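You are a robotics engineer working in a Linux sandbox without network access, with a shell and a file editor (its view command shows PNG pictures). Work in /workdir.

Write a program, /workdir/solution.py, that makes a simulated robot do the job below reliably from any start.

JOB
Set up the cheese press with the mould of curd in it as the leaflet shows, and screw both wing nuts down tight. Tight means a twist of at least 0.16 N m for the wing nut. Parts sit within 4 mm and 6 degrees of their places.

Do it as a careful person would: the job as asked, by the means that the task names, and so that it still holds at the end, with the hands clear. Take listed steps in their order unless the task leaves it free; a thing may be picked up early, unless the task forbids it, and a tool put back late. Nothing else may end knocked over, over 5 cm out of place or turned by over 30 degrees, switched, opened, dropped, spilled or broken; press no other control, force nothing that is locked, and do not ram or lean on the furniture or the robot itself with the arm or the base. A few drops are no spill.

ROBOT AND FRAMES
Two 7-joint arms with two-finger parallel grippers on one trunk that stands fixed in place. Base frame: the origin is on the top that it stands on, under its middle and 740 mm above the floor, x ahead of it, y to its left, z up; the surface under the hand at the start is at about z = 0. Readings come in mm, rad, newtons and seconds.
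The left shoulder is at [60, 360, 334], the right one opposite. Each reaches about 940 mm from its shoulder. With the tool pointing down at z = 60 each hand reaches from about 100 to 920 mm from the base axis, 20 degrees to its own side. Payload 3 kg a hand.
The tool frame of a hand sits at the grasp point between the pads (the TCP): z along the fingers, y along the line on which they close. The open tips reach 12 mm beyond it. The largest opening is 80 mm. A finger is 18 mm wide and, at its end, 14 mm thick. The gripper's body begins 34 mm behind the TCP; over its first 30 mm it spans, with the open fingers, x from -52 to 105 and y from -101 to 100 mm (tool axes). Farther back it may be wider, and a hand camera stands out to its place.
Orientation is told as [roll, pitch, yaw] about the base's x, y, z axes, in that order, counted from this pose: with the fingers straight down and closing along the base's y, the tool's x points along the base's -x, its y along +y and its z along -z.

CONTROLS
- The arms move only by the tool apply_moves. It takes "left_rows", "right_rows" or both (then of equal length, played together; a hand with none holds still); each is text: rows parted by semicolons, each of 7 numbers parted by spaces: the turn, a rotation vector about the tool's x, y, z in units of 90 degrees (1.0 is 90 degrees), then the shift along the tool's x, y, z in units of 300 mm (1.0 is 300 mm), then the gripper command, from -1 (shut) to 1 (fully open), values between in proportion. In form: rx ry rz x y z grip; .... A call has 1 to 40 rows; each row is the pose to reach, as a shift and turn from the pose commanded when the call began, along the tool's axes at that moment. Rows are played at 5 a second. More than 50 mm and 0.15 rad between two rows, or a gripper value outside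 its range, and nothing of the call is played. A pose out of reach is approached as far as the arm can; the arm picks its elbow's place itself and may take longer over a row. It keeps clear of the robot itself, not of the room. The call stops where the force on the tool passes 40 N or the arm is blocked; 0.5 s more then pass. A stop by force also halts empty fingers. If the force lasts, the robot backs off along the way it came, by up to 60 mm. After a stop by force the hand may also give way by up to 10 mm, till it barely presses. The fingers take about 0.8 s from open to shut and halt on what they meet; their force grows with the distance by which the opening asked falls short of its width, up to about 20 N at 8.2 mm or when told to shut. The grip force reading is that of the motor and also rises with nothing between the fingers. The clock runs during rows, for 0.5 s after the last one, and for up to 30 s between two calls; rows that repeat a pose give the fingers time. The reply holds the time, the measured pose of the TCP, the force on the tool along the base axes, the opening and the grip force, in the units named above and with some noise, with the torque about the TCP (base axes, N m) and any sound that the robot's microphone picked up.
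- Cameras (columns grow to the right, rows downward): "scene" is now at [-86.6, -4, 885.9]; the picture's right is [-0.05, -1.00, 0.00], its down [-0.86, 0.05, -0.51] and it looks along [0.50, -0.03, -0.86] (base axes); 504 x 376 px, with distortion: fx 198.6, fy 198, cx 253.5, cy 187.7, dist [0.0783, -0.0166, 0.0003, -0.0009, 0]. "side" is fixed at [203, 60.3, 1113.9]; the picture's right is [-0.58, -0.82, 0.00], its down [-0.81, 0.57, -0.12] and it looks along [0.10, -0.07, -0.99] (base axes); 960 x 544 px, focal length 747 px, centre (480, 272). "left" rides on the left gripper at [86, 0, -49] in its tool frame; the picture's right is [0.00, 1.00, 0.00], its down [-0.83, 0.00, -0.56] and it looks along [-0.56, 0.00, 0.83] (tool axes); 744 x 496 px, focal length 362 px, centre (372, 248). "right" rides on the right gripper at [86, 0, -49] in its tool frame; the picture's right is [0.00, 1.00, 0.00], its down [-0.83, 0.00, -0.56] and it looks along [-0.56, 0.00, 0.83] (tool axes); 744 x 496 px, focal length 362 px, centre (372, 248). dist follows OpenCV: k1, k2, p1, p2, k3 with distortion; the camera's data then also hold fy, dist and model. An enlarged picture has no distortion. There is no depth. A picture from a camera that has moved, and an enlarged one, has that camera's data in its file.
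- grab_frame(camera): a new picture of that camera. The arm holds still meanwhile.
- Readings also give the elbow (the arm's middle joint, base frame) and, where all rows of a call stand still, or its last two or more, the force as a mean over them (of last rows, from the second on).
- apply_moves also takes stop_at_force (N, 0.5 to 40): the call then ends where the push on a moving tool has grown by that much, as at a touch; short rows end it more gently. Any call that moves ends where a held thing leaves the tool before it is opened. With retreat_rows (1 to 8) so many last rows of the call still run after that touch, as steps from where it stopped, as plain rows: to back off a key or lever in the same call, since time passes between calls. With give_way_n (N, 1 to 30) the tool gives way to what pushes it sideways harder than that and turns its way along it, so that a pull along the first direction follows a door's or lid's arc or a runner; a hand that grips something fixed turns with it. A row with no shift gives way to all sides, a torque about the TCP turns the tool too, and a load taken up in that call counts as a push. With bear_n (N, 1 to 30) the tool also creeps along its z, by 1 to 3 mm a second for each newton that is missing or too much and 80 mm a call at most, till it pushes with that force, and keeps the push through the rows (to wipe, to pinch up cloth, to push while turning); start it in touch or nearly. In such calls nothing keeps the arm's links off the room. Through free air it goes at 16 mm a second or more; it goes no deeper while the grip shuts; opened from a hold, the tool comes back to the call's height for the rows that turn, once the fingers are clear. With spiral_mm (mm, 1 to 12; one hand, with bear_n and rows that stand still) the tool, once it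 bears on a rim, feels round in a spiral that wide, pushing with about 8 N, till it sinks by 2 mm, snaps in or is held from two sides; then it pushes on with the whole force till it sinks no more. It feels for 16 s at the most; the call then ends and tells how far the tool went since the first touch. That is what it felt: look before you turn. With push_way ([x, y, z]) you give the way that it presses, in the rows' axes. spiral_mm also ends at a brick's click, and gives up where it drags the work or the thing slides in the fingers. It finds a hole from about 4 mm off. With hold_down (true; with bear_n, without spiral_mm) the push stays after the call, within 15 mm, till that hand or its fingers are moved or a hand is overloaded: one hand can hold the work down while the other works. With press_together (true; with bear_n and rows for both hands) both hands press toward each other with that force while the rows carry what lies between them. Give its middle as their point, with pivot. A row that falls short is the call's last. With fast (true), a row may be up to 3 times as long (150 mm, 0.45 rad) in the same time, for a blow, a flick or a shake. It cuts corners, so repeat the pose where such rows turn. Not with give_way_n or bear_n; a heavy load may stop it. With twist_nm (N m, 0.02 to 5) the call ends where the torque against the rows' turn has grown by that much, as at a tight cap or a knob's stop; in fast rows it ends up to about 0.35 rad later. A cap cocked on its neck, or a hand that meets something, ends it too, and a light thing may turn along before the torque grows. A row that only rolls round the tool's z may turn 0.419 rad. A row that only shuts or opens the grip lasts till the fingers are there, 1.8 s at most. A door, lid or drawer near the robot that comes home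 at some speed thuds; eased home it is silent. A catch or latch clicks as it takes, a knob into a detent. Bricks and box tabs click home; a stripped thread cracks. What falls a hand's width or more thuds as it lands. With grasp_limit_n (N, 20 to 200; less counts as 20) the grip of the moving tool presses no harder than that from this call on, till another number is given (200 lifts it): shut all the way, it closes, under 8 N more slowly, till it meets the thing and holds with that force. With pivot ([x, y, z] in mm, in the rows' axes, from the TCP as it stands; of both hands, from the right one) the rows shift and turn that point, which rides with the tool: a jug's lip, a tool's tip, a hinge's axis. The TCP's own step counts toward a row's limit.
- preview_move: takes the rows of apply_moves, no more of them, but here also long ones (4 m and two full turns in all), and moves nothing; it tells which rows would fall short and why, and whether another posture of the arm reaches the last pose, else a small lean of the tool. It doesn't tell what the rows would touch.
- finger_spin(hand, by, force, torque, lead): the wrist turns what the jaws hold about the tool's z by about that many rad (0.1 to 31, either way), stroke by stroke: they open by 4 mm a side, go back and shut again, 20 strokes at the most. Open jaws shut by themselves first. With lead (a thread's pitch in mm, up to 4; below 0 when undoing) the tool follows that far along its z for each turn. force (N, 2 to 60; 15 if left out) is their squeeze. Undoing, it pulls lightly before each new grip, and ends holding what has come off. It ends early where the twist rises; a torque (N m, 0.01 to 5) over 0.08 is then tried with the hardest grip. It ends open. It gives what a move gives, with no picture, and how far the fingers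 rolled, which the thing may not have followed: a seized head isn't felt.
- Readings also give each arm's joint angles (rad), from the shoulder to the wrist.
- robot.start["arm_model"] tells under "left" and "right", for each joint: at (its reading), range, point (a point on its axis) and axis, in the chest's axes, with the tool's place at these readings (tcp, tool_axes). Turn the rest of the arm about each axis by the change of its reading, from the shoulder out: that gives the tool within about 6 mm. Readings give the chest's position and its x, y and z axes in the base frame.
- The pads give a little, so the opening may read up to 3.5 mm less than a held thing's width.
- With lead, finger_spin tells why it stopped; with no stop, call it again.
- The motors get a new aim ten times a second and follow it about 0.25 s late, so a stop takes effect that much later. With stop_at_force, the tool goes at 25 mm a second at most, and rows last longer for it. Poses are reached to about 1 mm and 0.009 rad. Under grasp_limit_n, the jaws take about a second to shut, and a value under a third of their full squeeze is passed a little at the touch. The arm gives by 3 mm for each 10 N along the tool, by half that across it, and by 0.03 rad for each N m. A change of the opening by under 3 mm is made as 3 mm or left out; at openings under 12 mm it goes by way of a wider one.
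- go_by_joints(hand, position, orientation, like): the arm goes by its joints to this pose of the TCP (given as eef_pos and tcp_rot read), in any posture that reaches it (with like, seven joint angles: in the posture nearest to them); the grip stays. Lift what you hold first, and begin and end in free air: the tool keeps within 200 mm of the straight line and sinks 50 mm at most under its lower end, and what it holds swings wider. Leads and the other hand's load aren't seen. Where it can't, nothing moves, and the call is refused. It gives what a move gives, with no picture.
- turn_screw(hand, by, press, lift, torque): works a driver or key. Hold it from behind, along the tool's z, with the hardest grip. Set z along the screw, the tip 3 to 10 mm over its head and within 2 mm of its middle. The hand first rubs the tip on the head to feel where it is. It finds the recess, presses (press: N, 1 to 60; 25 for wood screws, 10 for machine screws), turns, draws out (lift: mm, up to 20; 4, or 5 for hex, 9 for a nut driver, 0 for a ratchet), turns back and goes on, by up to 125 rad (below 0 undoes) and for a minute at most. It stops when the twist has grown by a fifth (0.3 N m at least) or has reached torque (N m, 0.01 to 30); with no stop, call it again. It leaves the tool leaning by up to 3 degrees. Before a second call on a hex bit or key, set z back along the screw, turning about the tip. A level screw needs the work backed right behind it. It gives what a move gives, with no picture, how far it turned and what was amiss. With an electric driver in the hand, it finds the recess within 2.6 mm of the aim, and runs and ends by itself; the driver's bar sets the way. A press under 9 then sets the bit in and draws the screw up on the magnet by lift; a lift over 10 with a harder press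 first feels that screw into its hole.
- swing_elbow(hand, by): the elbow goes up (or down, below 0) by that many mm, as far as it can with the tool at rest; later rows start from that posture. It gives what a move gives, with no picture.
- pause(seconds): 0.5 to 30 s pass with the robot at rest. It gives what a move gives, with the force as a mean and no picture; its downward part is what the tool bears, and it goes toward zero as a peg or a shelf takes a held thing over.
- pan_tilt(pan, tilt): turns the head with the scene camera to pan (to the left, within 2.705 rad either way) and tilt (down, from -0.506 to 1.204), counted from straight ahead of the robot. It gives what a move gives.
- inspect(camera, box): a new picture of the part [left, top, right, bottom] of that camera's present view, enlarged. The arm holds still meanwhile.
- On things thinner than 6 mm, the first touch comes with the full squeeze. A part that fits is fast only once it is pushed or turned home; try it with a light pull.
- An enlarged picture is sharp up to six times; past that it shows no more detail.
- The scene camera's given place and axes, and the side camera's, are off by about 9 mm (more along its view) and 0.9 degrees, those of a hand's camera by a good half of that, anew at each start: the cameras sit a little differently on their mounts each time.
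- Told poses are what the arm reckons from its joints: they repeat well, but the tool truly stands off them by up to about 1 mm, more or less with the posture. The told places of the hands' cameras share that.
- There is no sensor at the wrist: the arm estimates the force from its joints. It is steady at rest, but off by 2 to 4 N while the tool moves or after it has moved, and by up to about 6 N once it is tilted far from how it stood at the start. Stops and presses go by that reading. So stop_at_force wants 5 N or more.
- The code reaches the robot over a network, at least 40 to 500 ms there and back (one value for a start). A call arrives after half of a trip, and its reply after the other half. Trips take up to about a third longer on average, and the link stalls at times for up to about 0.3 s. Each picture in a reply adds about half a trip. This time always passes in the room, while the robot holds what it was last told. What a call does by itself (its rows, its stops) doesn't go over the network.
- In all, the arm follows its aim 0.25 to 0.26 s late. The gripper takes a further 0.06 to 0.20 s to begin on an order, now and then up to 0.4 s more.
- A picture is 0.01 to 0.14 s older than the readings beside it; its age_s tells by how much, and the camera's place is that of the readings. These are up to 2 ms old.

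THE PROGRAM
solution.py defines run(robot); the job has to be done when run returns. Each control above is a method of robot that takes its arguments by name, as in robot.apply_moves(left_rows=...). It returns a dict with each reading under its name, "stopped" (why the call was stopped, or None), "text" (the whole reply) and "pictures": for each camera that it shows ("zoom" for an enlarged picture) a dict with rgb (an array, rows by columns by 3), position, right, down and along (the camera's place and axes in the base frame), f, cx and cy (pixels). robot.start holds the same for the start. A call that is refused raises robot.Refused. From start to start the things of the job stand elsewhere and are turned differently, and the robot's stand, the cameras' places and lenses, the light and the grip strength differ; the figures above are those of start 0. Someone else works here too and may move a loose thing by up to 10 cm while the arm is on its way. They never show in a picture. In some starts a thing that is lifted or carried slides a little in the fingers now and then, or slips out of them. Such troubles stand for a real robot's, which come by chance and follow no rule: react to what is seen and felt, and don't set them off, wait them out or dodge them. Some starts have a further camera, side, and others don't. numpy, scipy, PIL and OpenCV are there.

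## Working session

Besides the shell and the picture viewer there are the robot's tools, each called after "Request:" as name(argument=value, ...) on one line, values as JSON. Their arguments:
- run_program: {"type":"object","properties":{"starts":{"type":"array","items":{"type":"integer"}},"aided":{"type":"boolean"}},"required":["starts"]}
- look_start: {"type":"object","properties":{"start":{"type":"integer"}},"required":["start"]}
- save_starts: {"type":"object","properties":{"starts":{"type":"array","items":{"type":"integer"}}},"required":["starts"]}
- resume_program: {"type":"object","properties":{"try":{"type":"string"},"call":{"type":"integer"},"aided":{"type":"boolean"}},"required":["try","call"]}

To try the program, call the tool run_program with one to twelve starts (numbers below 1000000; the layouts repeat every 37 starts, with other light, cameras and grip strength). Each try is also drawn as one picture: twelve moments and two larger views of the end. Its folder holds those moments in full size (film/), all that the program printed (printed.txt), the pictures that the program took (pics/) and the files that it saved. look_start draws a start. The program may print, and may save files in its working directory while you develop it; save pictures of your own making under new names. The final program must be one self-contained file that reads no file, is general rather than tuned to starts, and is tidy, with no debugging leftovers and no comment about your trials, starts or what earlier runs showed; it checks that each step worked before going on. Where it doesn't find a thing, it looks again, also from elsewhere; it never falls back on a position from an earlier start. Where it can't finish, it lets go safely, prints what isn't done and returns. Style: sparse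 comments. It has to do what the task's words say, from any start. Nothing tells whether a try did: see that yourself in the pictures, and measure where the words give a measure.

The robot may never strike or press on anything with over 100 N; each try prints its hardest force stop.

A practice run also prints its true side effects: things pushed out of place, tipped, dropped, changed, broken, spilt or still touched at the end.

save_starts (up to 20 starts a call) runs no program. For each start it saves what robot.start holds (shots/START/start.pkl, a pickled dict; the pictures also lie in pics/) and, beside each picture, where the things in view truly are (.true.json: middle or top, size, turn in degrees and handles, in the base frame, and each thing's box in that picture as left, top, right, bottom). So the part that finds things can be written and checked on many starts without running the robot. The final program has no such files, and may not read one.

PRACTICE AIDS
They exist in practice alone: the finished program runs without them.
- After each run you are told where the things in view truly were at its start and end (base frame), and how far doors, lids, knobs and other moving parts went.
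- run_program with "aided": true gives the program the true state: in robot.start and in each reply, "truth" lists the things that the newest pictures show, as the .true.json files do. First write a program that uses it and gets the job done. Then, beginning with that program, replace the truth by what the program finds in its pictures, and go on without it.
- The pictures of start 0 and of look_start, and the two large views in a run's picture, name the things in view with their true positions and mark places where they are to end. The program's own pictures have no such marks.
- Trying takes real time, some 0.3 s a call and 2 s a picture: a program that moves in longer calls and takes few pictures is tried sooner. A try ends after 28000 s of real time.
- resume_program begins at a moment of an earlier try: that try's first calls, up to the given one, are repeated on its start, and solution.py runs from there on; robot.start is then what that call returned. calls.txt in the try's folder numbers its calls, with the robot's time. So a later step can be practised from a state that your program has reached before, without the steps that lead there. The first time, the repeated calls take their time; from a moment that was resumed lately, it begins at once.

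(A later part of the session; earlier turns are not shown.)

```bash
cd /workdir; wc -l src/*; cat build.sh; cat src/e_arm.py
```

```text
   212 src/a_kin.py
   226 src/b_shapes.py
   167 src/c_parts.py
   424 src/d_vision.py
   404 src/e_arm.py
   153 src/f_room.py
   275 src/g_plan.py
   555 src/h_job.py
  2416 total
#!/bin/bash
# build.sh            dev build;  build.sh final;  build.sh RUN STEP  (resume build; prints the call number)
cd /workdir
if [ "$1" = final ]; then cat src/[a-z]_*.py | grep -v '#dev$' | sed 's/  #final$//' > solution.py; exit; fi
cat src/[a-z]_*.py devtail.py | grep -v '#final$' > solution.py
if [ -n "$2" ]; then echo "RESUME='$(base64 -w0 runs/$1/state$2.pkl)'" >> solution.py
 python3 -c "import pickle;print('time',pickle.load(open('runs/$1/state$2.pkl','rb'))['time'])"; fi
[ -f extra.py ] && cat extra.py >> solution.py; true


# ---------------------------------------------------------- the robot's body

# Spheres (x, y, z, radius) that cover each link of the right arm, in its own frame. The left arm is its mirror image.
LINK_BALLS = [np.array(balls, float) for balls in (
    [(0, 0, -170, 62), (0, 0, -110, 62), (0, -30, -50, 66), (0, -70, 0, 62), (0, 0, 0, 62)],
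    [(0, 0, 70, 62), (0, -50, 35, 66), (0, -110, 0, 66), (0, -170, 0, 64)],
    [(0, 0, -100, 62), (20, 10, -55, 64), (82, 55, 0, 58), (50, 35, -25, 64), (82, 10, 0, 58)],
    [(0, 0, 55, 58), (-40, 35, 30, 64), (-82, 75, 0, 64), (-82, 115, 0, 62)],
    [(0, 0, -225, 62), (0, 30, -185, 58), (0, 65, -135, 42), (0, 85, -90, 38), (0, 92, -45, 42),
     (0, 80, 0, 52), (0, 35, 0, 52)],
    [(0, 0, 10, 52), (45, 10, 5, 52), (88, 35, 0, 50), (88, -15, 0, 50)])]
LINK_RADII = np.concatenate(LINK_BALLS)[:, 3]
SHOULDER_BALLS = len(LINK_BALLS[0]) + len(LINK_BALLS[1])
FOREARM_BALLS = len(LINK_BALLS[4]) + len(LINK_BALLS[5])

HAND_BALLS = np.array(
    [(0, y, -54, 21) for y in np.linspace(-82, 82, 13)]
    + [(0, y, -80, 25) for y in np.linspace(-78, 78, 7)]
    + [(x, y, z, 8) for x in (-44, -32) for y in (-7, 7) for z in (-44, -55, -66)]
    + [(90, 0, -56, 20), (72, 0, -68, 10), (58, 0, -74, 10), (44, 0, -80, 10), (30, 0, -85, 10)]
    + [(0, 0, -95, 36), (0, 0, -127, 52), (0, 0, -160, 52)]
    + [(x, y, -120, 22) for x in (-13, 13) for y in (-70, -48, 48, 70)], float)
TIP_POINTS = np.array([p for p in itertools.product(
    np.linspace(-9, 9, 5), np.linspace(0, 14, 4), np.linspace(-6, 12, 5))
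    if abs(p[0]) == 9 or p[1] in (0, 14) or p[2] == 12])
FINGER_BALLS = np.array([(0, 12, -13, 9), (0, 16, -22, 10), (0, 17, -32, 10)], float)
# The robot itself keeps these spheres on a hand off the arms' feet.
GUARD_BALLS = np.array([(86, 0, -49, 24), (0, 42, -16, 44), (0, -42, -16, 44), (0, 82, -54, 39), (0, -82, -54, 39)])
HAND_MARGIN, TIP_MARGIN, LINK_MARGIN, ARM_MARGIN, TRAVEL_MARGIN = 2, 1.2, 10, 18, 22
FELL_SHORT, LOST_HOLD = "it fell short", "left the tool"
HOME = np.array([0, -0.3, 0, -2.2, 0, 2.0, 0])
PARKED = np.array([0, -0.6, 0, -1.3, 0, 1.0, 0])
JOINT_WEIGHTS = np.array([1.2, 1.2, 0.8, 1, 0.5, 0.5, 0.3])


def hand_balls(opening, fine=True):
    tip = np.column_stack([TIP_POINTS, np.full(len(TIP_POINTS), TIP_MARGIN)]) if fine else [(0, 7, 3, 15)]
    finger = np.vstack([tip, FINGER_BALLS]) + (0, opening / 2, 0, 0)
    return np.vstack([HAND_BALLS + (0, 0, 0, HAND_MARGIN), finger, finger * (1, -1, 1, 1)])


def hand_clearance(obstacles, poses, opening):
    balls = hand_balls(opening)
    return clearance(obstacles, spread(poses, balls[:, :3]), balls[:, 3], 8)


def fingers(opening):
    h = opening / 2
    outlines = [[(h - 0.5, -8), (h + 16, -8), (h + 15, 13), (h - 0.5, 13)],
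                [(h + 1, -6), (h + 8, -45), (h + 32, -45), (h + 28, -20), (h + 16, -6)]]
    sideways = pose(R=np.column_stack([EY, EZ, EX]))
    return Model([Prism(outline, -10, 10, frame=spin(EZ, angle) @ sideways)
                  for outline in outlines for angle in (0, PI)])


def camera_pose(picture):
    R = np.column_stack([picture["right"], picture["down"], picture["along"]])
    return pose(picture["position"], Rotation.from_matrix(R).as_matrix())


class Setback(Exception):
    """A step went wrong in a way that another attempt may mend."""


class Refusal(Setback):
    """The robot has turned a call down."""


class Stuck(Setback):
    """A hand can't go back the way it came."""


def joint_distance(a, b):
    return norm((a - b) * JOINT_WEIGHTS)


class Route:
    """Postures between which an arm can go straight by its joints, from where it is to a goal."""

    def __init__(self, arm, goal, obstacles, barred):
        self.arm, self.obstacles, self.barred, self.riders = arm, obstacles, barred, arm.riders()
        self.ends = np.array([arm.q, goal])
        chain, lifted = arm.chain, [self.ends]
        tools = chain.tool(self.ends)
        self.ups = tools[:, 2, :3] if arm.held and arm.held.model.stays_level else None
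        for _ in range(8):
            tools[:, 2, 3] += 25
            lifted.append(np.clip(chain.follow(lifted[-1], tools)[0], chain.low + 0.1, chain.high - 0.1))
        lifted, gaps = np.array(lifted), self.gaps(np.vstack(lifted)).reshape(-1, 2)
        usable = np.minimum.accumulate(gaps) >= np.minimum(gaps[0], 2)
        self.anchors, self.anchor_gaps, self.widening = lifted[usable], gaps[usable], 40
        self.trees = [[list(lifted[:k + 1, end]) for k in np.flatnonzero(usable[:, end])] for end in (0, 1)]

    def gaps(self, q):
        room = self.arm.clearance(q, self.obstacles, self.riders)
        if self.ups is not None:
            room[(self.arm.chain.tool(q)[:, 2, :3] @ self.ups.T).max(1) < np.cos(0.4)] = -np.inf
        for barred in self.barred:
            room[joint_distance(q, barred) < min(0.4, 0.7 * joint_distance(self.ends, barred).min())] = -np.inf
        return room

    def reach(self, a, b):
        """The share of a straight way that is free. The margin may be short only near the ends and over them."""
        q = np.linspace(a, b, int(joint_distance(a, b) / 0.03) + 2)[1:]
        needed = self.anchor_gaps - 2 + self.widening * joint_distance(q[:, None], self.anchors)
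        return np.logical_and.accumulate(self.gaps(q) >= np.minimum(needed.min(1), TRAVEL_MARGIN)).mean()

    def grow(self, tree, target):
        """Extends the nearest of a tree's paths toward a posture, and tells whether it got there."""
        path = tree[np.argmin(joint_distance(np.array([path[-1] for path in tree]), target))]
        share = self.reach(path[-1], target)
        if share > 0:
            tree.append(path + [path[-1] + (target - path[-1]) * (1 if share == 1 else 0.7 * share)])
        return share == 1

    def sample(self, tree, scatter):
        chain, rng = self.arm.chain, self.arm.rng
        q = tree[rng.integers(len(tree))][-1] + rng.normal(size=(12, 7)) * scatter
        for _ in range(0 if self.ups is None else 3):
            T = chain.tool(q)
            T[:, :3, :3] = turn(np.cross(T[:, :3, :3] @ self.ups[0], EZ)) @ T[:, :3, :3]
            q = chain.follow(q, T, (1, 1))[0]
        q = np.clip(q, chain.low + 0.1, chain.high - 0.1)
        return q[np.argmax(self.gaps(q))]

    def shortened(self, path):
        for _ in range(4):
            path, kept = hops(path, 2) + path[-1:], [0]
            while kept[-1] < len(path) - 1:
                k = kept[-1]
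                kept.append(next(j for j in range(len(path) - 1, k, -1) if j == k + 1 or self.reach(path[k], path[j]) == 1))
            path = [path[k] for k in kept[::-1]]
        return path

    def search(self):
        if self.reach(*self.ends) == 1:
            return list(self.ends)
        for count in range(500):
            own, other = self.trees[count % 2], self.trees[1 - count % 2]
            self.widening = 40 if count < 150 else 15
            if count > 1:
                self.grow(own, self.sample(own, min(0.2 + count / 300, 0.6)))
            if self.grow(other, own[-1][-1]):
                return self.shortened(self.trees[0][-1] + self.trees[1][-1][-2::-1])
        raise Setback(f"no free way for the {self.arm.side} arm")


class Arm:
    """One arm with its gripper and camera."""

    def __init__(self, room, side):
        self.room, self.side, self.robot = room, side, room.robot
        self.chain = Chain(side, self.robot.start)
        self.aim, self.jaws, self.held, self.grasp = self.T, 80.0, None, None
        self.camera = Camera(inv(self.T) @ camera_pose(self.robot.start["pictures"][side]))
        self.rng, self.way_out = np.random.default_rng(0), []
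        mirror = 1 if side == "right" else -1
        self.foot = Thing(Model([Cylinder(80, 0, 175, at=(5, 6 * mirror))]), pose(self.chain.shoulder * (1, 1, 0)))
        self.links = [balls[:, :3] * ((1, 1, mirror) if k % 2 else (1, mirror, 1)) for k, balls in enumerate(LINK_BALLS)]

    def reading(self, name):
        return np.array(self.room.readings[f"{self.side}_{name}"])

    @property
    def T(self):
        return pose(self.reading("eef_pos"), Rotation.from_euler("xyz", self.reading("tcp_rot")).as_matrix() @ DOWN)

    @property
    def q(self):
        return self.chain.from_reading(self.reading("joint angles"))

    @property
    def opening(self):
        return float(self.reading("opening"))

    @property
    def other(self):
        return next(arm for arm in self.room.arms if arm is not self)

    def present_grasp(self):
        part, grasp = self.held.model, self.grasp
        T = part.nearest_alike(self.held.T, inv(grasp.T), part is NUT)
        return Grasp(inv(T), grasp.width, grasp.ajar, grasp.cost, grasp.final)

    # Checks

    def link_centres(self, frames):
        return np.concatenate([spread(T, centres) for T, centres in zip(frames, self.links)], -2)

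    def body(self, q=None):
        frames, hand = self.chain.frames(self.q if q is None else q), hand_balls(80, False)
        return Balls(np.vstack([self.link_centres(frames), apply(frames[7], hand[:, :3])]),
                     np.concatenate([LINK_RADII, hand[:, 3]]) + ARM_MARGIN)

    def clearance(self, q, obstacles, riders=None):
        """The gap that the links, and any spheres that ride on the tool, keep at each posture."""
        frames = self.chain.frames(q)
        centres, radii = self.link_centres(frames), LINK_RADII + LINK_MARGIN
        hand = HAND_BALLS[::2] if riders is None else riders
        outer = np.concatenate([centres[..., -FOREARM_BALLS:, :], spread(frames[7], hand[:, :3])], -2)
        sizes = np.concatenate([radii[-FOREARM_BALLS:], hand[:, 3] + 6])
        own = (norm(outer[..., None, :] - centres[..., None, :SHOULDER_BALLS, :])
               - sizes[:, None] - LINK_RADII[:SHOULDER_BALLS]).min((-1, -2))
        if riders is not None:
            centres = np.concatenate([centres, outer[..., FOREARM_BALLS:, :]], -2)
            radii = np.concatenate([radii, hand[:, 3]])
        feet = clearance([self.foot, self.other.foot], spread(frames[7], GUARD_BALLS[:, :3]), GUARD_BALLS[:, 3])
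        return np.min([own, 3 * feet, clearance(obstacles, centres[..., SHOULDER_BALLS:, :], radii[SHOULDER_BALLS:])], 0)

    def riders(self):
        balls = hand_balls(self.opening, False)
        if self.held is None:
            return balls
        cover = self.held.model.cover
        return np.vstack([balls, np.column_stack([apply(self.held.T, cover[:, :3]), cover[:, 3]])])

    def trace(self, q, poses, obstacles, least=0):
        """Follows tool poses (..., steps, 4, 4) from postures q: the end postures and the room to spare.

        Nearness to a joint's limit and brisk joint motion count as want of room.
        """
        room = np.full(len(q), np.inf)
        q = q.copy()
        for k in range(poses.shape[-3]):
            live = np.flatnonzero(room > least)
            if len(live):
                step = poses[k] if poses.ndim == 3 else poses[live, k]
                new, miss = self.chain.follow(q[live], step)
                spare = np.min([self.clearance(new, obstacles), (self.chain.slack(new) - 0.1) * 150,
                                (0.36 - abs(new - q[live])[:, :6].max(1)) * 150, (1 - miss) * 100], 0)
                room[live], q[live] = np.minimum(room[live], spare), new
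        return q, room

    def can_follow(self, poses, obstacles, room=-4):
        return self.trace(self.q[None], np.array(in_steps(self.aim, poses, 25, 0.15)), obstacles, room)[1][0] > room

    def best_leg(self, legs, costs, obstacles):
        """The cheapest of some straight approaches that the arm can follow: cost, index, first posture."""
        best = (np.inf, None, None)
        order = np.argsort(costs)
        for batch in (order[k:k + 16] for k in range(0, len(order), 16)):
            if costs[batch[0]] > best[0] - 0.6:
                break
            ends, index = self.chain.postures(legs[batch, -1], 0.09, 0.11)
            if not len(ends):
                continue
            index, room = batch[index], np.minimum(self.clearance(ends, obstacles), (self.chain.slack(ends) - 0.1) * 150)
            ranked = np.argsort(costs[index] + self.strain(ends, room))
            ranked = ranked[room[ranked] > 0]
            for few in (ranked[k:k + size] for k, size in ((0, 40), (40, 160), (200, 600))):
                if not len(few) or best[0] < np.inf and few[0] != ranked[0]:
                    break
                q, spare = self.trace(ends[few], legs[index[few], ::-1], obstacles)
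                kept = [k for k in np.argsort(costs[index[few]] + self.strain(q, spare)) if spare[k] > 0][:20]
                if kept:
                    q, chosen = q[kept], index[few][kept]
                    swung = np.vstack([q + way * 0.08 * self.chain.self_motion(q) for way in (-1, 1)])
                    forward = self.trace(swung, legs[np.tile(chosen, 2)], obstacles)[1].reshape(2, -1).min(0)
                    cost = np.where(forward > 0, costs[chosen] + self.strain(q, np.minimum(spare[kept], forward)), np.inf)
                    if cost.min() < best[0]:
                        best = (cost.min(), chosen[cost.argmin()], q[cost.argmin()])
        return best

    def strain(self, q, room):
        """The cost of postures that are odd, far off, near the shoulder's singularity or short of room."""
        return (0.25 * joint_distance(q, HOME) + 0.1 * joint_distance(q, self.q)
                + 3 * np.maximum(0.15 - abs(q[:, 1]), 0) + np.clip(1 - room / 25, 0, 2))

    # Motions

    def call(self, control, **arguments):
        try:
            reply = getattr(self.robot, control)(**arguments)
        except self.robot.Refused as refusal:
            raise Refusal(f"{control} was refused: {refusal}")
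        self.room.readings = {**self.room.readings, **reply}
        stop = reply.get("stopped")
        dev_call(self, control, arguments, reply)  #dev
        if stop:
            self.aim = self.T
            if LOST_HOLD in stop and self.held:
                self.held = None
                raise Setback("the part slipped out of the fingers")
        return stop

    def play(self, steps, jaws=None, **options):
        """Plays tool poses as rows and tells why they were stopped, if they were."""
        jaws = [self.jaws] * len(steps) if jaws is None else jaws
        for k in range(0, len(steps), 40):
            rows = []
            for T, opening in zip(steps[k:k + 40], jaws[k:k + 40]):
                D = inv(self.aim) @ T
                row = [*rotvec(D[:3, :3]) / (PI / 2), *D[:3, 3] / 300, np.clip(opening / 40 - 1, -1, 1)]
                rows.append(" ".join(f"{value:.6f}" for value in row))
            dev_predict(self, steps[k:k + 40])  #dev
            before = self.aim
            stop = self.call("apply_moves", **{f"{self.side}_rows": ";".join(rows)}, **options)
            self.jaws = opening
            if stop and "on the row's line" in stop:
                self.aim = nearest_on([before, *steps[k:k + 40]], self.T)
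            if stop:
                return stop
            self.aim = T
            if "bear_n" in options:
                self.aim = T @ pose(EZ * (inv(T) @ self.T)[2, 3])
            elif gap(self.T, T)[0] > 6 or "out of reach" in self.room.readings["text"]:
                log("  FELL SHORT", gap(self.T, T), self.q, self.room.readings["text"][:600])  #dev
                self.aim = self.T
                return FELL_SHORT
        return None

    def feel(self, *poses, speed=25, force=7):
        """Moves until the tool touches something, and tells whether it did."""
        stop = self.play(in_steps(self.aim, poses, speed / 5, 0.05), stop_at_force=force)
        if stop and "force" not in stop:
            raise Setback(f"the {self.side} arm stopped: {stop}")
        return stop is not None

    def move(self, *poses, speed=70):
        stop = self.play(in_steps(self.aim, poses, speed / 5, 0.1))
        if stop:
            raise Setback(f"the {self.side} arm stopped: {stop}")

    def grip(self, opening):
        if abs(opening - self.jaws) > 0.5 or self.held is None and abs(opening - self.opening) > 3:
            self.play([self.aim], [opening])

    def back_out(self):
        """Leaves tight quarters the way the hand came in."""
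        way, self.way_out = self.way_out, []
        for T in way:
            if T[2, 3] > self.aim[2, 3] - 3 and self.feel(T, force=14):
                self.way_out = way
                raise Stuck(f"the {self.side} hand is caught")

    def go_straight(self, q, obstacles):
        """Goes to a posture by the joints or, where the robot refuses that, by rows. Tells whether it got there."""
        T = self.chain.tool(q)
        angles = Rotation.from_matrix(T[:3, :3] @ DOWN).as_euler("xyz")
        try:
            stop = self.call("go_by_joints", hand=self.side, position=T[:3, 3].tolist(),
                             orientation=angles.tolist(), like=self.chain.to_reading(q).tolist())
            self.aim = self.T if stop else T
        except Refusal:
            log("  refused", self.side, self.q, q, self.other.q)  #dev
            poses = self.chain.tool(np.linspace(self.q, q, 12)[1:])
            if not self.can_follow(poses, obstacles):
                return False
            stop = self.play(in_steps(self.aim, poses, 20, 0.1))
        if stop and stop != FELL_SHORT:
            raise Setback(f"the {self.side} arm stopped: {stop}")
        return not stop and norm(self.body().centres - self.body(q).centres).max() < 50

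    def travel(self, goal, obstacles):
        barred = []
        for _ in range(4):
            path = Route(self, goal, obstacles, barred).search()
            steps = [q for a, b in zip(path, path[1:]) for q in np.linspace(a, b, int(joint_distance(a, b)) + 2)[1:]]
            log("  route", self.side, len(steps), round(sum(joint_distance(a, b) for a, b in zip(path, path[1:])), 1), "direct", round(joint_distance(path[0], goal), 1)) if len(path) > 2 else 0  #dev
            missed = next((q for q in steps if not self.go_straight(q, obstacles)), None)
            if missed is None:
                return
            barred.append(missed)
        raise Setback(f"the {self.side} arm doesn't get to where it should")

    def look(self, around=None, margin=8):
        """A picture from the hand's camera, enlarged to take in the given points."""
        whole = View(self.robot.start["pictures"][self.side], self.T, self.camera)
        share = 1
        if around is not None:
            around = np.vstack([around + margin * way for way in np.vstack([np.eye(3), -np.eye(3)])])
            uv = np.clip(whole.project(around)[0], 0, whole.size)
            share = max((np.ptp(uv, axis=0) / whole.size).max(), 1 / 5)
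        if share > 0.8:
            picture = self.robot.grab_frame(camera=self.side)["pictures"][self.side]
        else:
            size = whole.size * share
            corner = np.clip((uv.min(0) + uv.max(0) - size) / 2, 0, whole.size - size)
            frame = np.rint([*corner, *corner + size]).astype(int).tolist()
            picture = self.robot.inspect(camera=self.side, box=frame)["pictures"]["zoom"]
        tool = pose(self.T[:3, 3], (camera_pose(picture) @ inv(self.camera.told))[:3, :3])
        held = [self.held.carried(tool)] if self.held else []
        return View(picture, tool, self.camera, [Thing(fingers(self.opening), tool)] + held)


def nearest_on(poses, T):
    """The pose on a path that is nearest to a given one."""
    options = []
    for A, B in zip(poses, poses[1:]):
        way = (B - A)[:3, 3]
        options.append(between(A, B, np.clip((T - A)[:3, 3] @ way / (way @ way + 1e-9), 0, 1)))
    return min(options, key=lambda option: gap(option, T) @ np.array([1, 50]))


def in_steps(start, poses, shift, angle):
    steps = []
    for end in poses:
        far, wide = gap(start, end)
        count = int(max(far / shift, wide / angle)) + 1
        steps += [between(start, end, k / count) for k in range(1, count + 1)]
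        start = end
    return steps
```

```bash
cd /workdir; cat src/h_job.py
```

```text
# ----------------------------------------------------------------- the job

class Moved(Setback):
    """A thing lies elsewhere than was planned for."""


class Descent:
    """The line down which a held part goes to its seat."""

    def __init__(self, arm, target, top):
        self.arm, self.target, self.top, self.aside = arm, target, top, np.zeros(3)

    def tool_at(self, height):
        held = self.arm.held
        T = moved(self.target, self.target[:3, 2] * height + self.aside)
        return held.model.nearest_alike(T, self.top @ held.T, held.model is NUT) @ held.back

    @property
    def height(self):
        held = self.arm.held
        return apply(self.arm.T, held.middle)[2] - apply(self.target, held.model.middle)[2]

    def lower(self, height, speed, force):
        T = self.tool_at(height)
        self.arm.way_out = [moved(T, self.target[:3, 2] * (self.top - T)[2, 3])]
        return self.arm.feel(T, speed=speed, force=force)

    def back_off(self, height):
        """Raises the part until its lowest corner is at some height."""
        arm = self.arm
        slant = np.ptp(arm.held.carried(arm.T).corners()[:, 2]) - arm.held.model.height
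        arm.move(moved(arm.aim, EZ * (height - self.height + slant)), speed=20)


class Crank:
    """Fingers that stand on either side of a nut on its rod and push its wings round with their edges.

    Nothing is clamped, so the rod isn't pulled about. Angles count about the tool's z from the start pose.
    """
    GAP, CLEAR, TOUCH, SLACK = 27, 64, 0.74, 0.4

    def __init__(self, arm, start, wings):
        self.arm, self.start, self.angle = arm, start, 0.0
        self.wings = np.arctan2(-wings @ start[:3, 0], wings @ start[:3, 1]) - 0.25

    def turn_to(self, angle, step, **options):
        for _ in range(3):
            angles = np.linspace(self.angle, angle, int(abs(angle - self.angle) / step) + 2)
            stop = self.arm.play([self.start @ spin(EZ, a) for a in angles], **options)
            middle = angles.mean()
            self.angle = middle + wrap(rotvec((inv(self.start) @ self.arm.aim)[:3, :3])[2] - middle)
            if not stop or "torque grew" in stop:
                return
            if LOST_HOLD not in stop:
                break
        raise Setback(f"the {self.arm.side} arm stopped: {stop}")

    @property
    def twist(self):
        return self.arm.reading("wrist_torque")[2]

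    def stroke(self, free):
        """Pushes the wings on, briskly through a free angle, until they resist or the wrist's sweep ends.

        Tells how far they went and what twist they bore. The twist is the drop in the reading as the
        fingers let go, for the reading itself wanders while the arm moves.
        """
        arm = self.arm
        self.turn_to((self.wings - self.TOUCH - self.SLACK) % PI, 0.39)
        arm.grip(self.GAP)
        first = self.angle + self.SLACK
        self.turn_to(min(first + max(free, 0), SWEEP), 0.2, **({"twist_nm": 0.5} if free > 0 else {}))
        resists = False
        while self.angle < SWEEP - 0.01 and not resists:
            self.turn_to(self.angle + 0.08, 0.1)
            log("   step", self.angle, self.twist, arm.opening, arm.reading("grip_force")) if self.twist > 0.3 or arm.reading("grip_force") > 1.5 else 0  #dev
            resists = arm.reading("grip_force") > 2 or self.twist > 0.45
        self.wings = max(self.angle, first) + self.TOUCH
        loaded = self.twist
        arm.grip(self.CLEAR)
        return max(self.angle - first, 0), loaded - self.twist if resists else 0


class Job:
    def __init__(self, robot):
        self.room = Room(robot)
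        self.planner = Planner(self.room)
        self.way, self.failures, self.trouble, self.searches = Way(), 0, None, []
        self.wound, self.rounds = {ROD_AT: FREE_RUN, -ROD_AT: FREE_RUN}, 0

    def set_out(self, way, opening=None):
        """Brings a hand to where a way begins."""
        self.way = way
        self.room.park(way.arm.other)
        if opening:
            way.arm.grip(opening)
        self.room.travel(way.arm, way.q)

    # Taking a part

    def locate(self, arm, thing, views):
        """Looks at a loose part from where the hand is, and tells where it now lies."""
        room, part = self.room, thing.model
        others = room.things(thing)
        view = arm.look(thing.corners(), 10)
        seen = refit(thing, [view], others, mat=room.mat)
        dev_snap("locate", view, seen, trust(seen, [view]))  #dev
        if trust(seen, [view]) < 0.33 or norm(seen.middle - thing.middle) > 4:
            views[:] = [arm.look()]
            options = [seen] + [refit(found, views, others, mat=room.mat)
                                for found in room.find(part, views, 1, thing.middle, thing)]
            seen = max(options, key=lambda option: trust(option, views))
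            dev_snap("search", views[0], seen, trust(seen, views))  #dev
            if trust(seen, views) < 0.22:
                room.loose.remove(thing)
                raise Moved(f"the {part.name} is no longer where it was")
        if norm(seen.middle - thing.middle) > 4 + 4 * (not views):
            views.clear()
        views.append(view)
        if len(views) > 1:
            seen = refit(seen, views, others, 1.5, 0.04, room.mat)
        room.loose[room.loose.index(thing)] = seen
        if part.apart(seen.T, thing.T) > 10 + part.reach / 10:
            raise Moved(f"the {part.name} has moved")
        return seen

    def asides(self, arm):
        """Up to two poses beside the present one to which the hand is free to go."""
        room, top = self.room, arm.aim
        across, ahead = top[:3, 1], np.cross(top[:3, 1], EZ)
        poses = [moved(top, by) for by in (42 * across, -42 * across, 30 * EZ - 30 * ahead, 30 * EZ + 30 * ahead)]
        return [T for T in poses if hand_clearance(room.obstacles(arm), np.array(in_steps(top, [T], 12, 1)), arm.jaws).min() > 5
                and arm.can_follow([T, top], room.obstacles(arm), 2)][:2]

    def approach(self, thing, way):
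        """Brings the open fingers round a part, looking at it on the way. Tells where it and the grasp are."""
        room, arm, grasp, part = self.room, way.arm, way.grasp, thing.model
        self.set_out(way, grasp.wide)
        views, top, G = [], way.leg[0], way.leg[-1]
        thing = self.locate(arm, thing, views)
        for T in self.asides(arm):
            arm.way_out = [top]
            with suppress(Setback):
                arm.move(T)
            thing = self.locate(arm, thing, views)
        arm.move(top)
        for low in (False, True):
            G = part.nearest_alike(squared_up(thing), G @ inv(grasp.entry)) @ grasp.entry
            stops = [near_pose(G), G]
            spare = min(hand_clearance(room.fixtures(), np.array(in_steps(arm.aim, stops, 10, 1)), grasp.wide).min(),
                        hand_clearance(room.fixtures(thing), G[None], grasp.width)[0])
            if spare < -0.9 or not arm.can_follow(stops, room.obstacles(arm, thing)):
                log("  not free", spare, [(getattr(t.model, "name", k), hand_clearance([t], np.array(stops), grasp.wide).min()) for k, t in enumerate(room.fixtures()) if hand_clearance([t], np.array(stops), grasp.wide).min() < 0])  #dev
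                raise Moved(f"the way to the {part.name} isn't free")
            arm.way_out = [near_pose(G), top]
            if arm.feel(*stops[:1 + low]) and gap(arm.T, stops[low])[0] > 2.5:
                raise Setback(f"the fingers met something on their way to the {part.name}")
            if not low:
                thing = self.locate(arm, thing, views)
        if skims(thing, G) and not grasp.rough:
            arm.feel(moved(G, -EZ * 7), speed=6, force=5)
            log("skim", (arm.T - G)[2, 3], (arm.aim - G)[2, 3])  #dev
            arm.move(moved(G, EZ * (arm.T - G)[2, 3]))
        return thing, G

    def pick(self, thing, way):
        arm, grasp, part = way.arm, way.grasp, thing.model
        thing, G = self.approach(thing, way)
        log("pick", part.name, arm.side, thing.middle, "tilt", np.degrees(np.arccos(min(thing.T[2, 2], 1))), "pitch", np.degrees(np.arcsin(grasp.T[2, 0])))  #dev
        slip = inv(arm.T) @ G
        arm.grip(80 if grasp.inside else 0)
        arm.move(arm.aim)
        log("opening", arm.opening, grasp.width)  #dev
        if not grasp.holds_at(arm.opening):
            arm.grip(grasp.wide)
            raise Setback(f"the fingers missed the {part.name}")
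        centred = pose(slip[:3, 3] * (1, 0, 1), turn(rotvec(slip[:3, :3]) * EY))
        arm.held, arm.grasp = Thing(part, centred @ inv(grasp.T) @ grasp.entry @ inv(G) @ thing.T), grasp
        self.room.loose.remove(thing)
        self.failures, self.searches = 0, [self.search_seat, self.search_table]
        taken = arm.held
        arm.move(near_pose(G), speed=30)
        arm.move(way.leg[0], speed=50)
        arm.way_out = []
        self.check_hold(arm)
        log("purchase", grasp.purchase(arm.held), grasp.purchase(taken))  #dev
        if norm(arm.held.middle - taken.middle) > 5 and grasp.purchase(arm.held) < 0.45 * grasp.purchase(taken):
            self.set_down(arm, moved(G, EZ * (taken.carried(G).low - arm.held.carried(G).low)[2]), way.leg[0])
            raise Moved(f"the {part.name} has slid too far in the fingers")

    def check_hold(self, arm):
        """Measures how the part sits in the fingers."""
        part, T = arm.held.model, arm.held.T
        if not arm.grasp.holds_at(arm.opening):
            raise Setback(f"the {part.name} isn't held as it should be")
        if arm.grasp.rough:
            return
        view = arm.look(apply(arm.T, arm.held.corners()), 8).from_hand()
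        best = fit(part, T, [view], (0.6, 1, 0.3), 0.01)
        first = best  #dev
        for shift, tilt in (((3, 1, 3), (0.02, 0.08, 0.02)), ((8, 1, 8), (0.02, 0.25, 0.02))):
            slid = fit(part, fit(part, T, [view], shift, tilt, starts=60).T, [view], (0.6, 0.6, 0.3), 0.01)
            if slid.support > 1.2 * best.support + 0.03:
                best = slid
        dev_snap("hold", view, best, first.support, offset(part, T, best.T))  #dev
        if trust(best, [view]) < 0.15:
            raise Setback(f"the {part.name} isn't held as it should be")
        arm.held = best

    def let_go(self, arm):
        thing = arm.held.carried(arm.T)
        arm.held = None
        arm.grip(arm.grasp.ajar)
        arm.move(arm.aim)
        return thing

    def set_down(self, arm, G, top):
        """Lowers the held part to the ground and lets go. A nut is too easily tipped in the fingers to feel with."""
        room, part = self.room, arm.held.model
        arm.way_out = [near_pose(G), top]
        if not arm.feel(near_pose(G), moved(G, EZ * 5)):
            arm.feel(moved(G, EZ * (0.7 if part is NUT else -1)), speed=6, force=5)
        thing = self.let_go(arm)
        R = thing.T[:3, :3]
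        R = swing(R[:, 2], EZ) @ R if R[2, 2] > 0.8 else R
        room.loose.append(Thing(part, set_down(part, R, thing.middle[None], room.mat)[0]))
        self.searches = []
        self.planner.tried.clear()
        log("put down", part.name, room.loose[-1].middle, thing.T[2, :3])  #dev
        arm.back_out()

    def put_down(self, arm, stopovers=None):
        """Sets the held part down on free ground, at one of the given resting poses if it can."""
        part, planner = arm.held.model, self.planner
        way = planner.put_down(arm, arm.present_grasp(), stopovers or [])
        for rests in [part.rests] + [[(arm.T @ arm.held.T)[:3, :3]]] * (len(part.rests) > 1):
            for grasp in (arm.present_grasp(), arm.grasp):
                if not way.arm:
                    way = planner.put_down(arm, grasp, planner.stopovers(part, rests, arm.T[:3, 3]))
        if not way.arm:
            raise Setback(f"there is no room to put the {part.name} down")
        self.set_out(way)
        self.set_down(arm, way.leg[-1], way.leg[0])

    # Putting it into the press

    def track_press(self, arm):
        """Measures where the press stands, and searches for it if it has been moved."""
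        room, before, views = self.room, self.room.frame, [arm.look()]
        press = Model([Thing(FRAME)] + room.stacked)

        def fit_from(T, shift, yaw):
            return fit(press, T, views, (shift, shift, 0.05), (1e-4, 1e-4, yaw), room.loose, finest=0.3)

        found = fit_from(before.T, 3, 0.015)
        dev_snap("press", views[0], found, offset(press, before.T, found.T))  #dev
        if found.support < 0.33:
            steps = itertools.product(range(-100, 101, 25), range(-100, 101, 25), (-0.25, 0, 0.25))
            guesses = [moved(before.T, (x, y, 0)) @ spin(EZ, yaw) for x, y, yaw in steps]
            best = max((fit_from(T, 10, 0.1) for T in guesses), key=lambda option: option.support * option.count ** 0.3)
            if best.support > 1.3 * found.support:
                found = fit_from(best.T, 3, 0.015)
            dev_snap("press search", views[0], found, offset(press, before.T, found.T))  #dev
        if found.support < 0.24:
            raise Setback("the press isn't to be seen")
        room.set_frame(found.T)
        if FRAME.apart(before.T, found.T) > 10:
            raise Moved("the press has moved")

    def sight(self, arm, way, things):
        """Looks at each of some things in the press from both sides. Tells the pictures and the pose over the seat."""
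        *stops, top = way.leg[::3][:2 * len(things) + 1]
        views = []
        for k, T in enumerate(stops):
            arm.move(T)
            views.append(arm.look(things[k // 2].carried(self.room.frame.T).corners(), 6))
        return views, top

    def line_up(self, arm, seat, way):
        """Measures the seat and the hold, and brings the part just over its entry."""
        room = self.room
        views, top = self.sight(arm, way, seat.marks)
        self.check_hold(arm)
        guide = seat.guide.carried(room.frame.T)
        others = room.press()[1:] if seat.rods else room.press()[:-1]
        found = guide
        for shift in ((2, 2, 0.3), (0.5, 0.5, 0.8)):
            found = fit(guide.model, found.T, views, shift, (1e-4, 1e-4, 0.004), others, finest=0.1, points=3)
        dev_snap("guide", views[-1], found, offset(guide.model, guide.T, found.T), others=others)  #dev
        if found.support < 0.2 and found.count > 60:
            raise Setback(f"the seat of the {seat.part.name} isn't to be seen")
        descent = Descent(arm, found.T @ seat.guide.back @ seat.T, top)
        arm.move(descent.tool_at(ROD_TOP + 28 - seat.z), speed=60)
        if descent.lower(seat.entry + 12, 25, 8):
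            raise Setback(f"the {seat.part.name} met something on its way down")
        self.check_hold(arm)
        return descent

    def enter(self, arm, seat, descent, edge, play):
        """Gets the part past an edge at some height, feeling round for the way where it is blocked."""
        goal = max(edge - (14 if len(seat.rods) > 1 else 8), 2)
        rings = [heading(np.arange(6 * k) * PI / 3 / k + k) * k for k in (1, 2)]
        for count, aside in enumerate(descent.aside + np.vstack([np.zeros(3), *rings]) * play):
            descent.aside = aside
            arm.move(descent.tool_at(edge + 5), descent.tool_at(edge + 3), speed=30)
            touched, hold = descent.lower(goal, 6, 5), arm.held
            log("entry", count, aside, descent.height - edge, touched)  #dev
            if seat.rods or touched and count % 3 == 0:
                self.check_hold(arm)
            if descent.height < goal + 3.5 and gap(hold.T, arm.held.T)[1] < 0.035 + 1 / seat.part.reach:
                return
            descent.back_off(edge + 4)
        raise Setback(f"the {seat.part.name} doesn't go in")

    def sink(self, arm, seat, descent, way):
        """Lowers a part that has entered until it rests on its seat; one on the rods may slide the last bit."""
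        part = seat.part
        drop = (self.room.frame.back @ way.bottom @ inv(way.grasp.T))[2, 3] - seat.z
        if part is WOODEN_BAR:
            self.enter(arm, seat, descent, seat.entry - THREAD_LENGTH, 0.6)
        for force in (7, 10, 14):
            if descent.height < drop + 6 or not descent.lower(drop + 4, 25, force):
                break
        if part is MOULD and descent.height < 6:
            # The mould draws the parts under it to the middle, so that their play doesn't add up.
            log("centring", (self.room.frame.T - descent.target)[:2, 3], descent.aside)  #dev
            descent.aside = (apply(self.room.frame.T, EZ * seat.z) - descent.target[:3, 3]) * (1, 1, 0)
            arm.move(descent.tool_at(descent.height), speed=10)
        if drop < 1:
            descent.lower(-4, 6, 5)
        log("height", part.name, descent.height, "entry", seat.entry, "drop", drop)  #dev
        if descent.height > (seat.entry - 4 if seat.rods else 8 if part is FOLLOWER else 4):
            raise Setback(f"the {part.name} doesn't go down to its seat")

    def start_thread(self, arm, seat, descent):
        """Sets the nut on its rod and turns it, until a light pull shows that the thread holds it."""
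        for aside in np.vstack([np.zeros(3), heading(np.arange(4) * PI / 2)]):
            descent.aside = aside
            arm.move(descent.tool_at(seat.entry + 4), speed=30)
            descent.lower(seat.entry - 4, 6, 5)
            start, axis = arm.aim, pose(apply(arm.aim, arm.held.T[:3, 3] * (1, 0, 1)))
            steps = [axis @ spin(EZ, -angle) @ inv(axis) @ start for angle in np.linspace(0, SWEEP, 32)]
            if not arm.can_follow(steps[::4], self.room.obstacles(arm)):
                raise Setback("the wrist can't turn the nut as it is held")
            arm.way_out = [moved(steps[-1], EZ * 30)]
            arm.play(steps, bear_n=4)
            height, pressed = arm.T[2, 3], arm.aim
            arm.feel(moved(pressed, EZ * 4), speed=5, force=9)
            log("thread", aside, descent.height - seat.entry, "sank", start[2, 3] - height, "rise", arm.T[2, 3] - height, arm.reading("wrist_force"))  #dev
            if arm.T[2, 3] < height + 1.8:
                arm.move(pressed)
                self.wound[seat.x] = SWEEP
                return
            arm.move(*[moved(T, EZ * 8) for T in steps[::-4] + [start]])
            self.check_hold(arm)
        raise Setback("the nut doesn't take the thread")

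    def install(self, arm, seat):
        room, part = self.room, seat.part
        way = self.planner.place(arm, arm.present_grasp(), seat)
        if not way.arm:
            self.failures += 1
            raise Moved(f"the {part.name} can't be put in as it is held")
        self.set_out(way)
        self.track_press(arm)
        descent = self.line_up(arm, seat, way)
        dev_hook(self, arm, seat, locals())  #dev
        if part is NUT:
            self.start_thread(arm, seat, descent)
        else:
            self.enter(arm, seat, descent, seat.entry, part.play)
            self.sink(arm, seat, descent, way)
        left = self.let_go(arm)
        arm.back_out()
        target = left.T if part is NUT else moved(descent.target, descent.aside * (part is MOULD))
        views = [arm.look(apply(target, part.corners), 12)]
        arm.move(arm.aim @ spin(EZ, -1) if part is NUT else way.leg[0])
        self.confirm(seat, target, views + [arm.look(apply(target, part.corners), 12)])

    def find_at(self, seat, target, views):
        """The part as the pictures show it at or near its seat."""
        part, others = seat.part, self.room.press()[:seat.index + 1]
        if part is NUT:
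            fits = [fit(NUT, target @ spin(EZ, k * PI / 8), views, (1.5, 1.5, 4), (0.01, 0.01, 0.2), others) for k in range(8)]
            return max(fits, key=lambda option: trust(option, views))
        seen = refit(Thing(part, target), views, others, 2, 0.03)
        crooked = refit(Thing(part, target), views, others, 6, 0.15) if not seat.rods else seen
        return crooked if trust(crooked, views) > 1.3 * trust(seen, views) + 0.05 else seen

    def confirm(self, seat, target, views):
        """Counts the part as stacked if the pictures show it at its seat."""
        room, part = self.room, seat.part
        seen = self.find_at(seat, target, views)
        dev_snap("seated", views[-1], seen, trust(seen, views), offset(part, target, seen.T), others=room.press())  #dev
        if trust(seen, views, 0.05) < 0.15 or not seat.rods and seen.support < 0.3:
            raise Moved(f"the {part.name} isn't at its seat")
        self.searches, off = [], abs(offset(part, target, seen.T))
        if not seat.rods and (norm(off[:2]) > 6 or off[2] > 4.5 or abs(seen.T[2, 2]) < np.cos(0.08)):
            room.loose.append(seen)
            raise Moved(f"the {part.name} sits crooked")
        T = seat.T if seat.rods and part is not NUT else room.frame.back @ seen.T
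        room.stacked.append(Thing(part, pose((*T[:2, 3], T[2, 3] if part in (FOLLOWER, NUT) else seat.z), level(T))))

    def tighten(self, index):
        """Runs a nut down its rod until it bears well over the twist that is asked for."""
        room, seat = self.room, Seat(index, self.room.stacked)
        way = self.planner.visit(seat)
        arm = way.arm
        self.set_out(way, Crank.CLEAR)
        self.track_press(arm)
        views, top = self.sight(arm, way, [room.stacked[index]])
        nut = self.find_at(seat, room.frame.T @ room.stacked[index].T, views)
        dev_snap("nut", views[-1], nut, trust(nut, views), apply(room.frame.back, nut.T[:3, 3]))  #dev
        if trust(nut, views, 0.05) < 0.15:
            room.stacked, self.rounds, self.searches = room.stacked[:index], 0, [self.search_seat, self.search_table]
            raise Setback("a wing nut isn't to be seen on its rod")
        start = pose((*nut.T[:2, 3], room.frame.T[2, 3] + seat.z + 21), top[:3, :3])
        arm.move(moved(start, EZ * 45))
        arm.way_out = [arm.aim]
        if arm.feel(start) and gap(arm.T, start)[0] > 3:
            raise Setback("the fingers met something on their way to the nut")
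        crank, twists = Crank(arm, start, nut.T[:3, 0]), [0]
        try:
            while max(twists) < 0.27 and sum(twist > 0.2 for twist in twists) < 3:
                if self.wound[seat.x] > FREE_RUN + 40 or sum(twist > 0.1 for twist in twists) > 9:
                    raise Failed("a wing nut turns on without getting tight")
                angle, twist = crank.stroke(FREE_RUN - self.wound[seat.x] if max(twists) < 0.1 else 0)
                self.wound[seat.x] += angle
                twists.append(twist)
                log("stroke", angle, "wound", self.wound[seat.x], "twist", twist)  #dev
        finally:
            arm.way_out = [moved(arm.aim, EZ * 45)]
            wings = (room.frame.back @ start @ spin(EZ, crank.wings))[:3, 1]
            height = max(ROD_TOP - self.wound[seat.x] * PITCH / (2 * PI), seat.z)
            room.stacked[index] = Thing(NUT, pose((seat.x, 0, height), axes(EZ, np.cross(EZ, wings))))
            arm.grip(Crank.CLEAR)
        self.wound[seat.x] = max(self.wound[seat.x], FREE_RUN)
        self.rounds += 1
        arm.back_out()

    # Keeping track

    def search_seat(self, seat):
        way, part = self.planner.visit(seat), seat.part
        self.set_out(way, way.grasp.ajar)
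        self.track_press(way.arm)
        views, _ = self.sight(way.arm, way, [Thing(part, seat.T)] * len(seat.marks))
        self.confirm(seat, self.room.frame.T @ moved(seat.T, EZ * 5 * (part is NUT)), views)

    def search_table(self, seat):
        room = self.room
        room.list_parts(room.survey(), [part for part, _, _ in STEPS[seat.index:]])
        log("listed", [(t.model.name, t.middle.round().tolist()) for t in room.loose])  #dev
        if all(thing.model is not seat.part for thing in room.loose):
            raise Setback(f"the {seat.part.name} isn't to be found")
        self.searches = []

    def advance(self):
        """One go at the next thing to do, from whatever state the last go has left."""
        room = self.room
        if len(room.stacked) == len(STEPS):
            return self.tighten(TIGHTENING[self.rounds])
        seat = Seat(len(room.stacked), room.stacked)
        arm = next((arm for arm in room.arms if arm.held), None)
        if arm and self.failures > 1:
            return self.put_down(arm)
        if arm:
            self.check_hold(arm)
            return self.install(arm, seat)
        things = [thing for thing in room.loose if thing.model is seat.part]
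        if self.searches or not things:
            self.searches = self.searches or [self.search_table, self.search_seat]
            return self.searches.pop(0)(seat)
        self.searches = [] if self.planner.tried else [self.search_table]
        thing, way, stopovers = self.planner.next_move(things, seat)
        self.searches = []
        self.pick(thing, way)
        if stopovers is None:
            return self.install(way.arm, seat)
        self.failures = 1
        self.put_down(way.arm, stopovers)

    def free_hands(self):
        for arm in self.room.arms:
            if arm.held and not 2 < arm.opening < 78:
                arm.held = None
            try:
                arm.back_out()
            except Stuck:
                if arm.held:
                    self.let_go(arm)
                arm.back_out()

    def persist(self, action, done, tries):
        """Repeats an action until it has had its effect, steering clear of ways that have failed."""
        self.planner.tried.clear()
        for _ in range(tries):
            if done():
                return
            self.way = Way()
            try:
                self.free_hands()
                action()
            except Setback as trouble:
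                log("SETBACK", trouble)  #dev
                self.trouble = trouble
                self.failures += 1
                if not self.way.arm:
                    self.planner.tried.clear()
                elif not isinstance(trouble, Moved):
                    self.planner.tried.append((self.way.arm, self.way.bottom))
        if not done():
            raise Failed(self.trouble)

    @property
    def progress(self):
        return len(self.room.stacked) + self.rounds

    def run(self):
        room = self.room
        self.persist(room.take_in, lambda: room.loose or room.stacked, 4)
        while self.progress < len(STEPS) + len(TIGHTENING):
            dev_state(self)  #dev
            self.persist(self.advance, lambda reached=self.progress: self.progress > reached, 24)

    def wind_up(self, arm):
        """Leaves a hand empty and clear."""
        room = self.room
        with suppress(Failed):
            self.persist(lambda: self.put_down(arm), lambda: not arm.held, 3)
        if arm.held:
            with suppress(Setback):
                arm.way_out = [arm.aim]
                arm.feel(moved(arm.aim, -EZ * arm.aim[2, 3]))
            self.let_go(arm)
        with suppress(Failed):
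            self.persist(lambda: room.park(arm), lambda: room.is_parked(arm), 3)

    def left_to_do(self):
        return ([f"put in the {part.name}" for part, _, _ in STEPS[len(self.room.stacked):]]
                + ["tighten a wing nut"] * (2 - self.rounds))


def run(robot):
    job = Job(robot)  #final
    job = dev_job(robot)  #dev
    try:
        job.run()
    except Failed as failure:
        print(f"Stopped: {failure}.")
    for arm in sorted(job.room.arms, key=lambda arm: not arm.held):
        job.wind_up(arm)
    print("Not done: " + ", ".join(job.left_to_do()) + "." if job.left_to_do() else "The press is set up and tight.")
```

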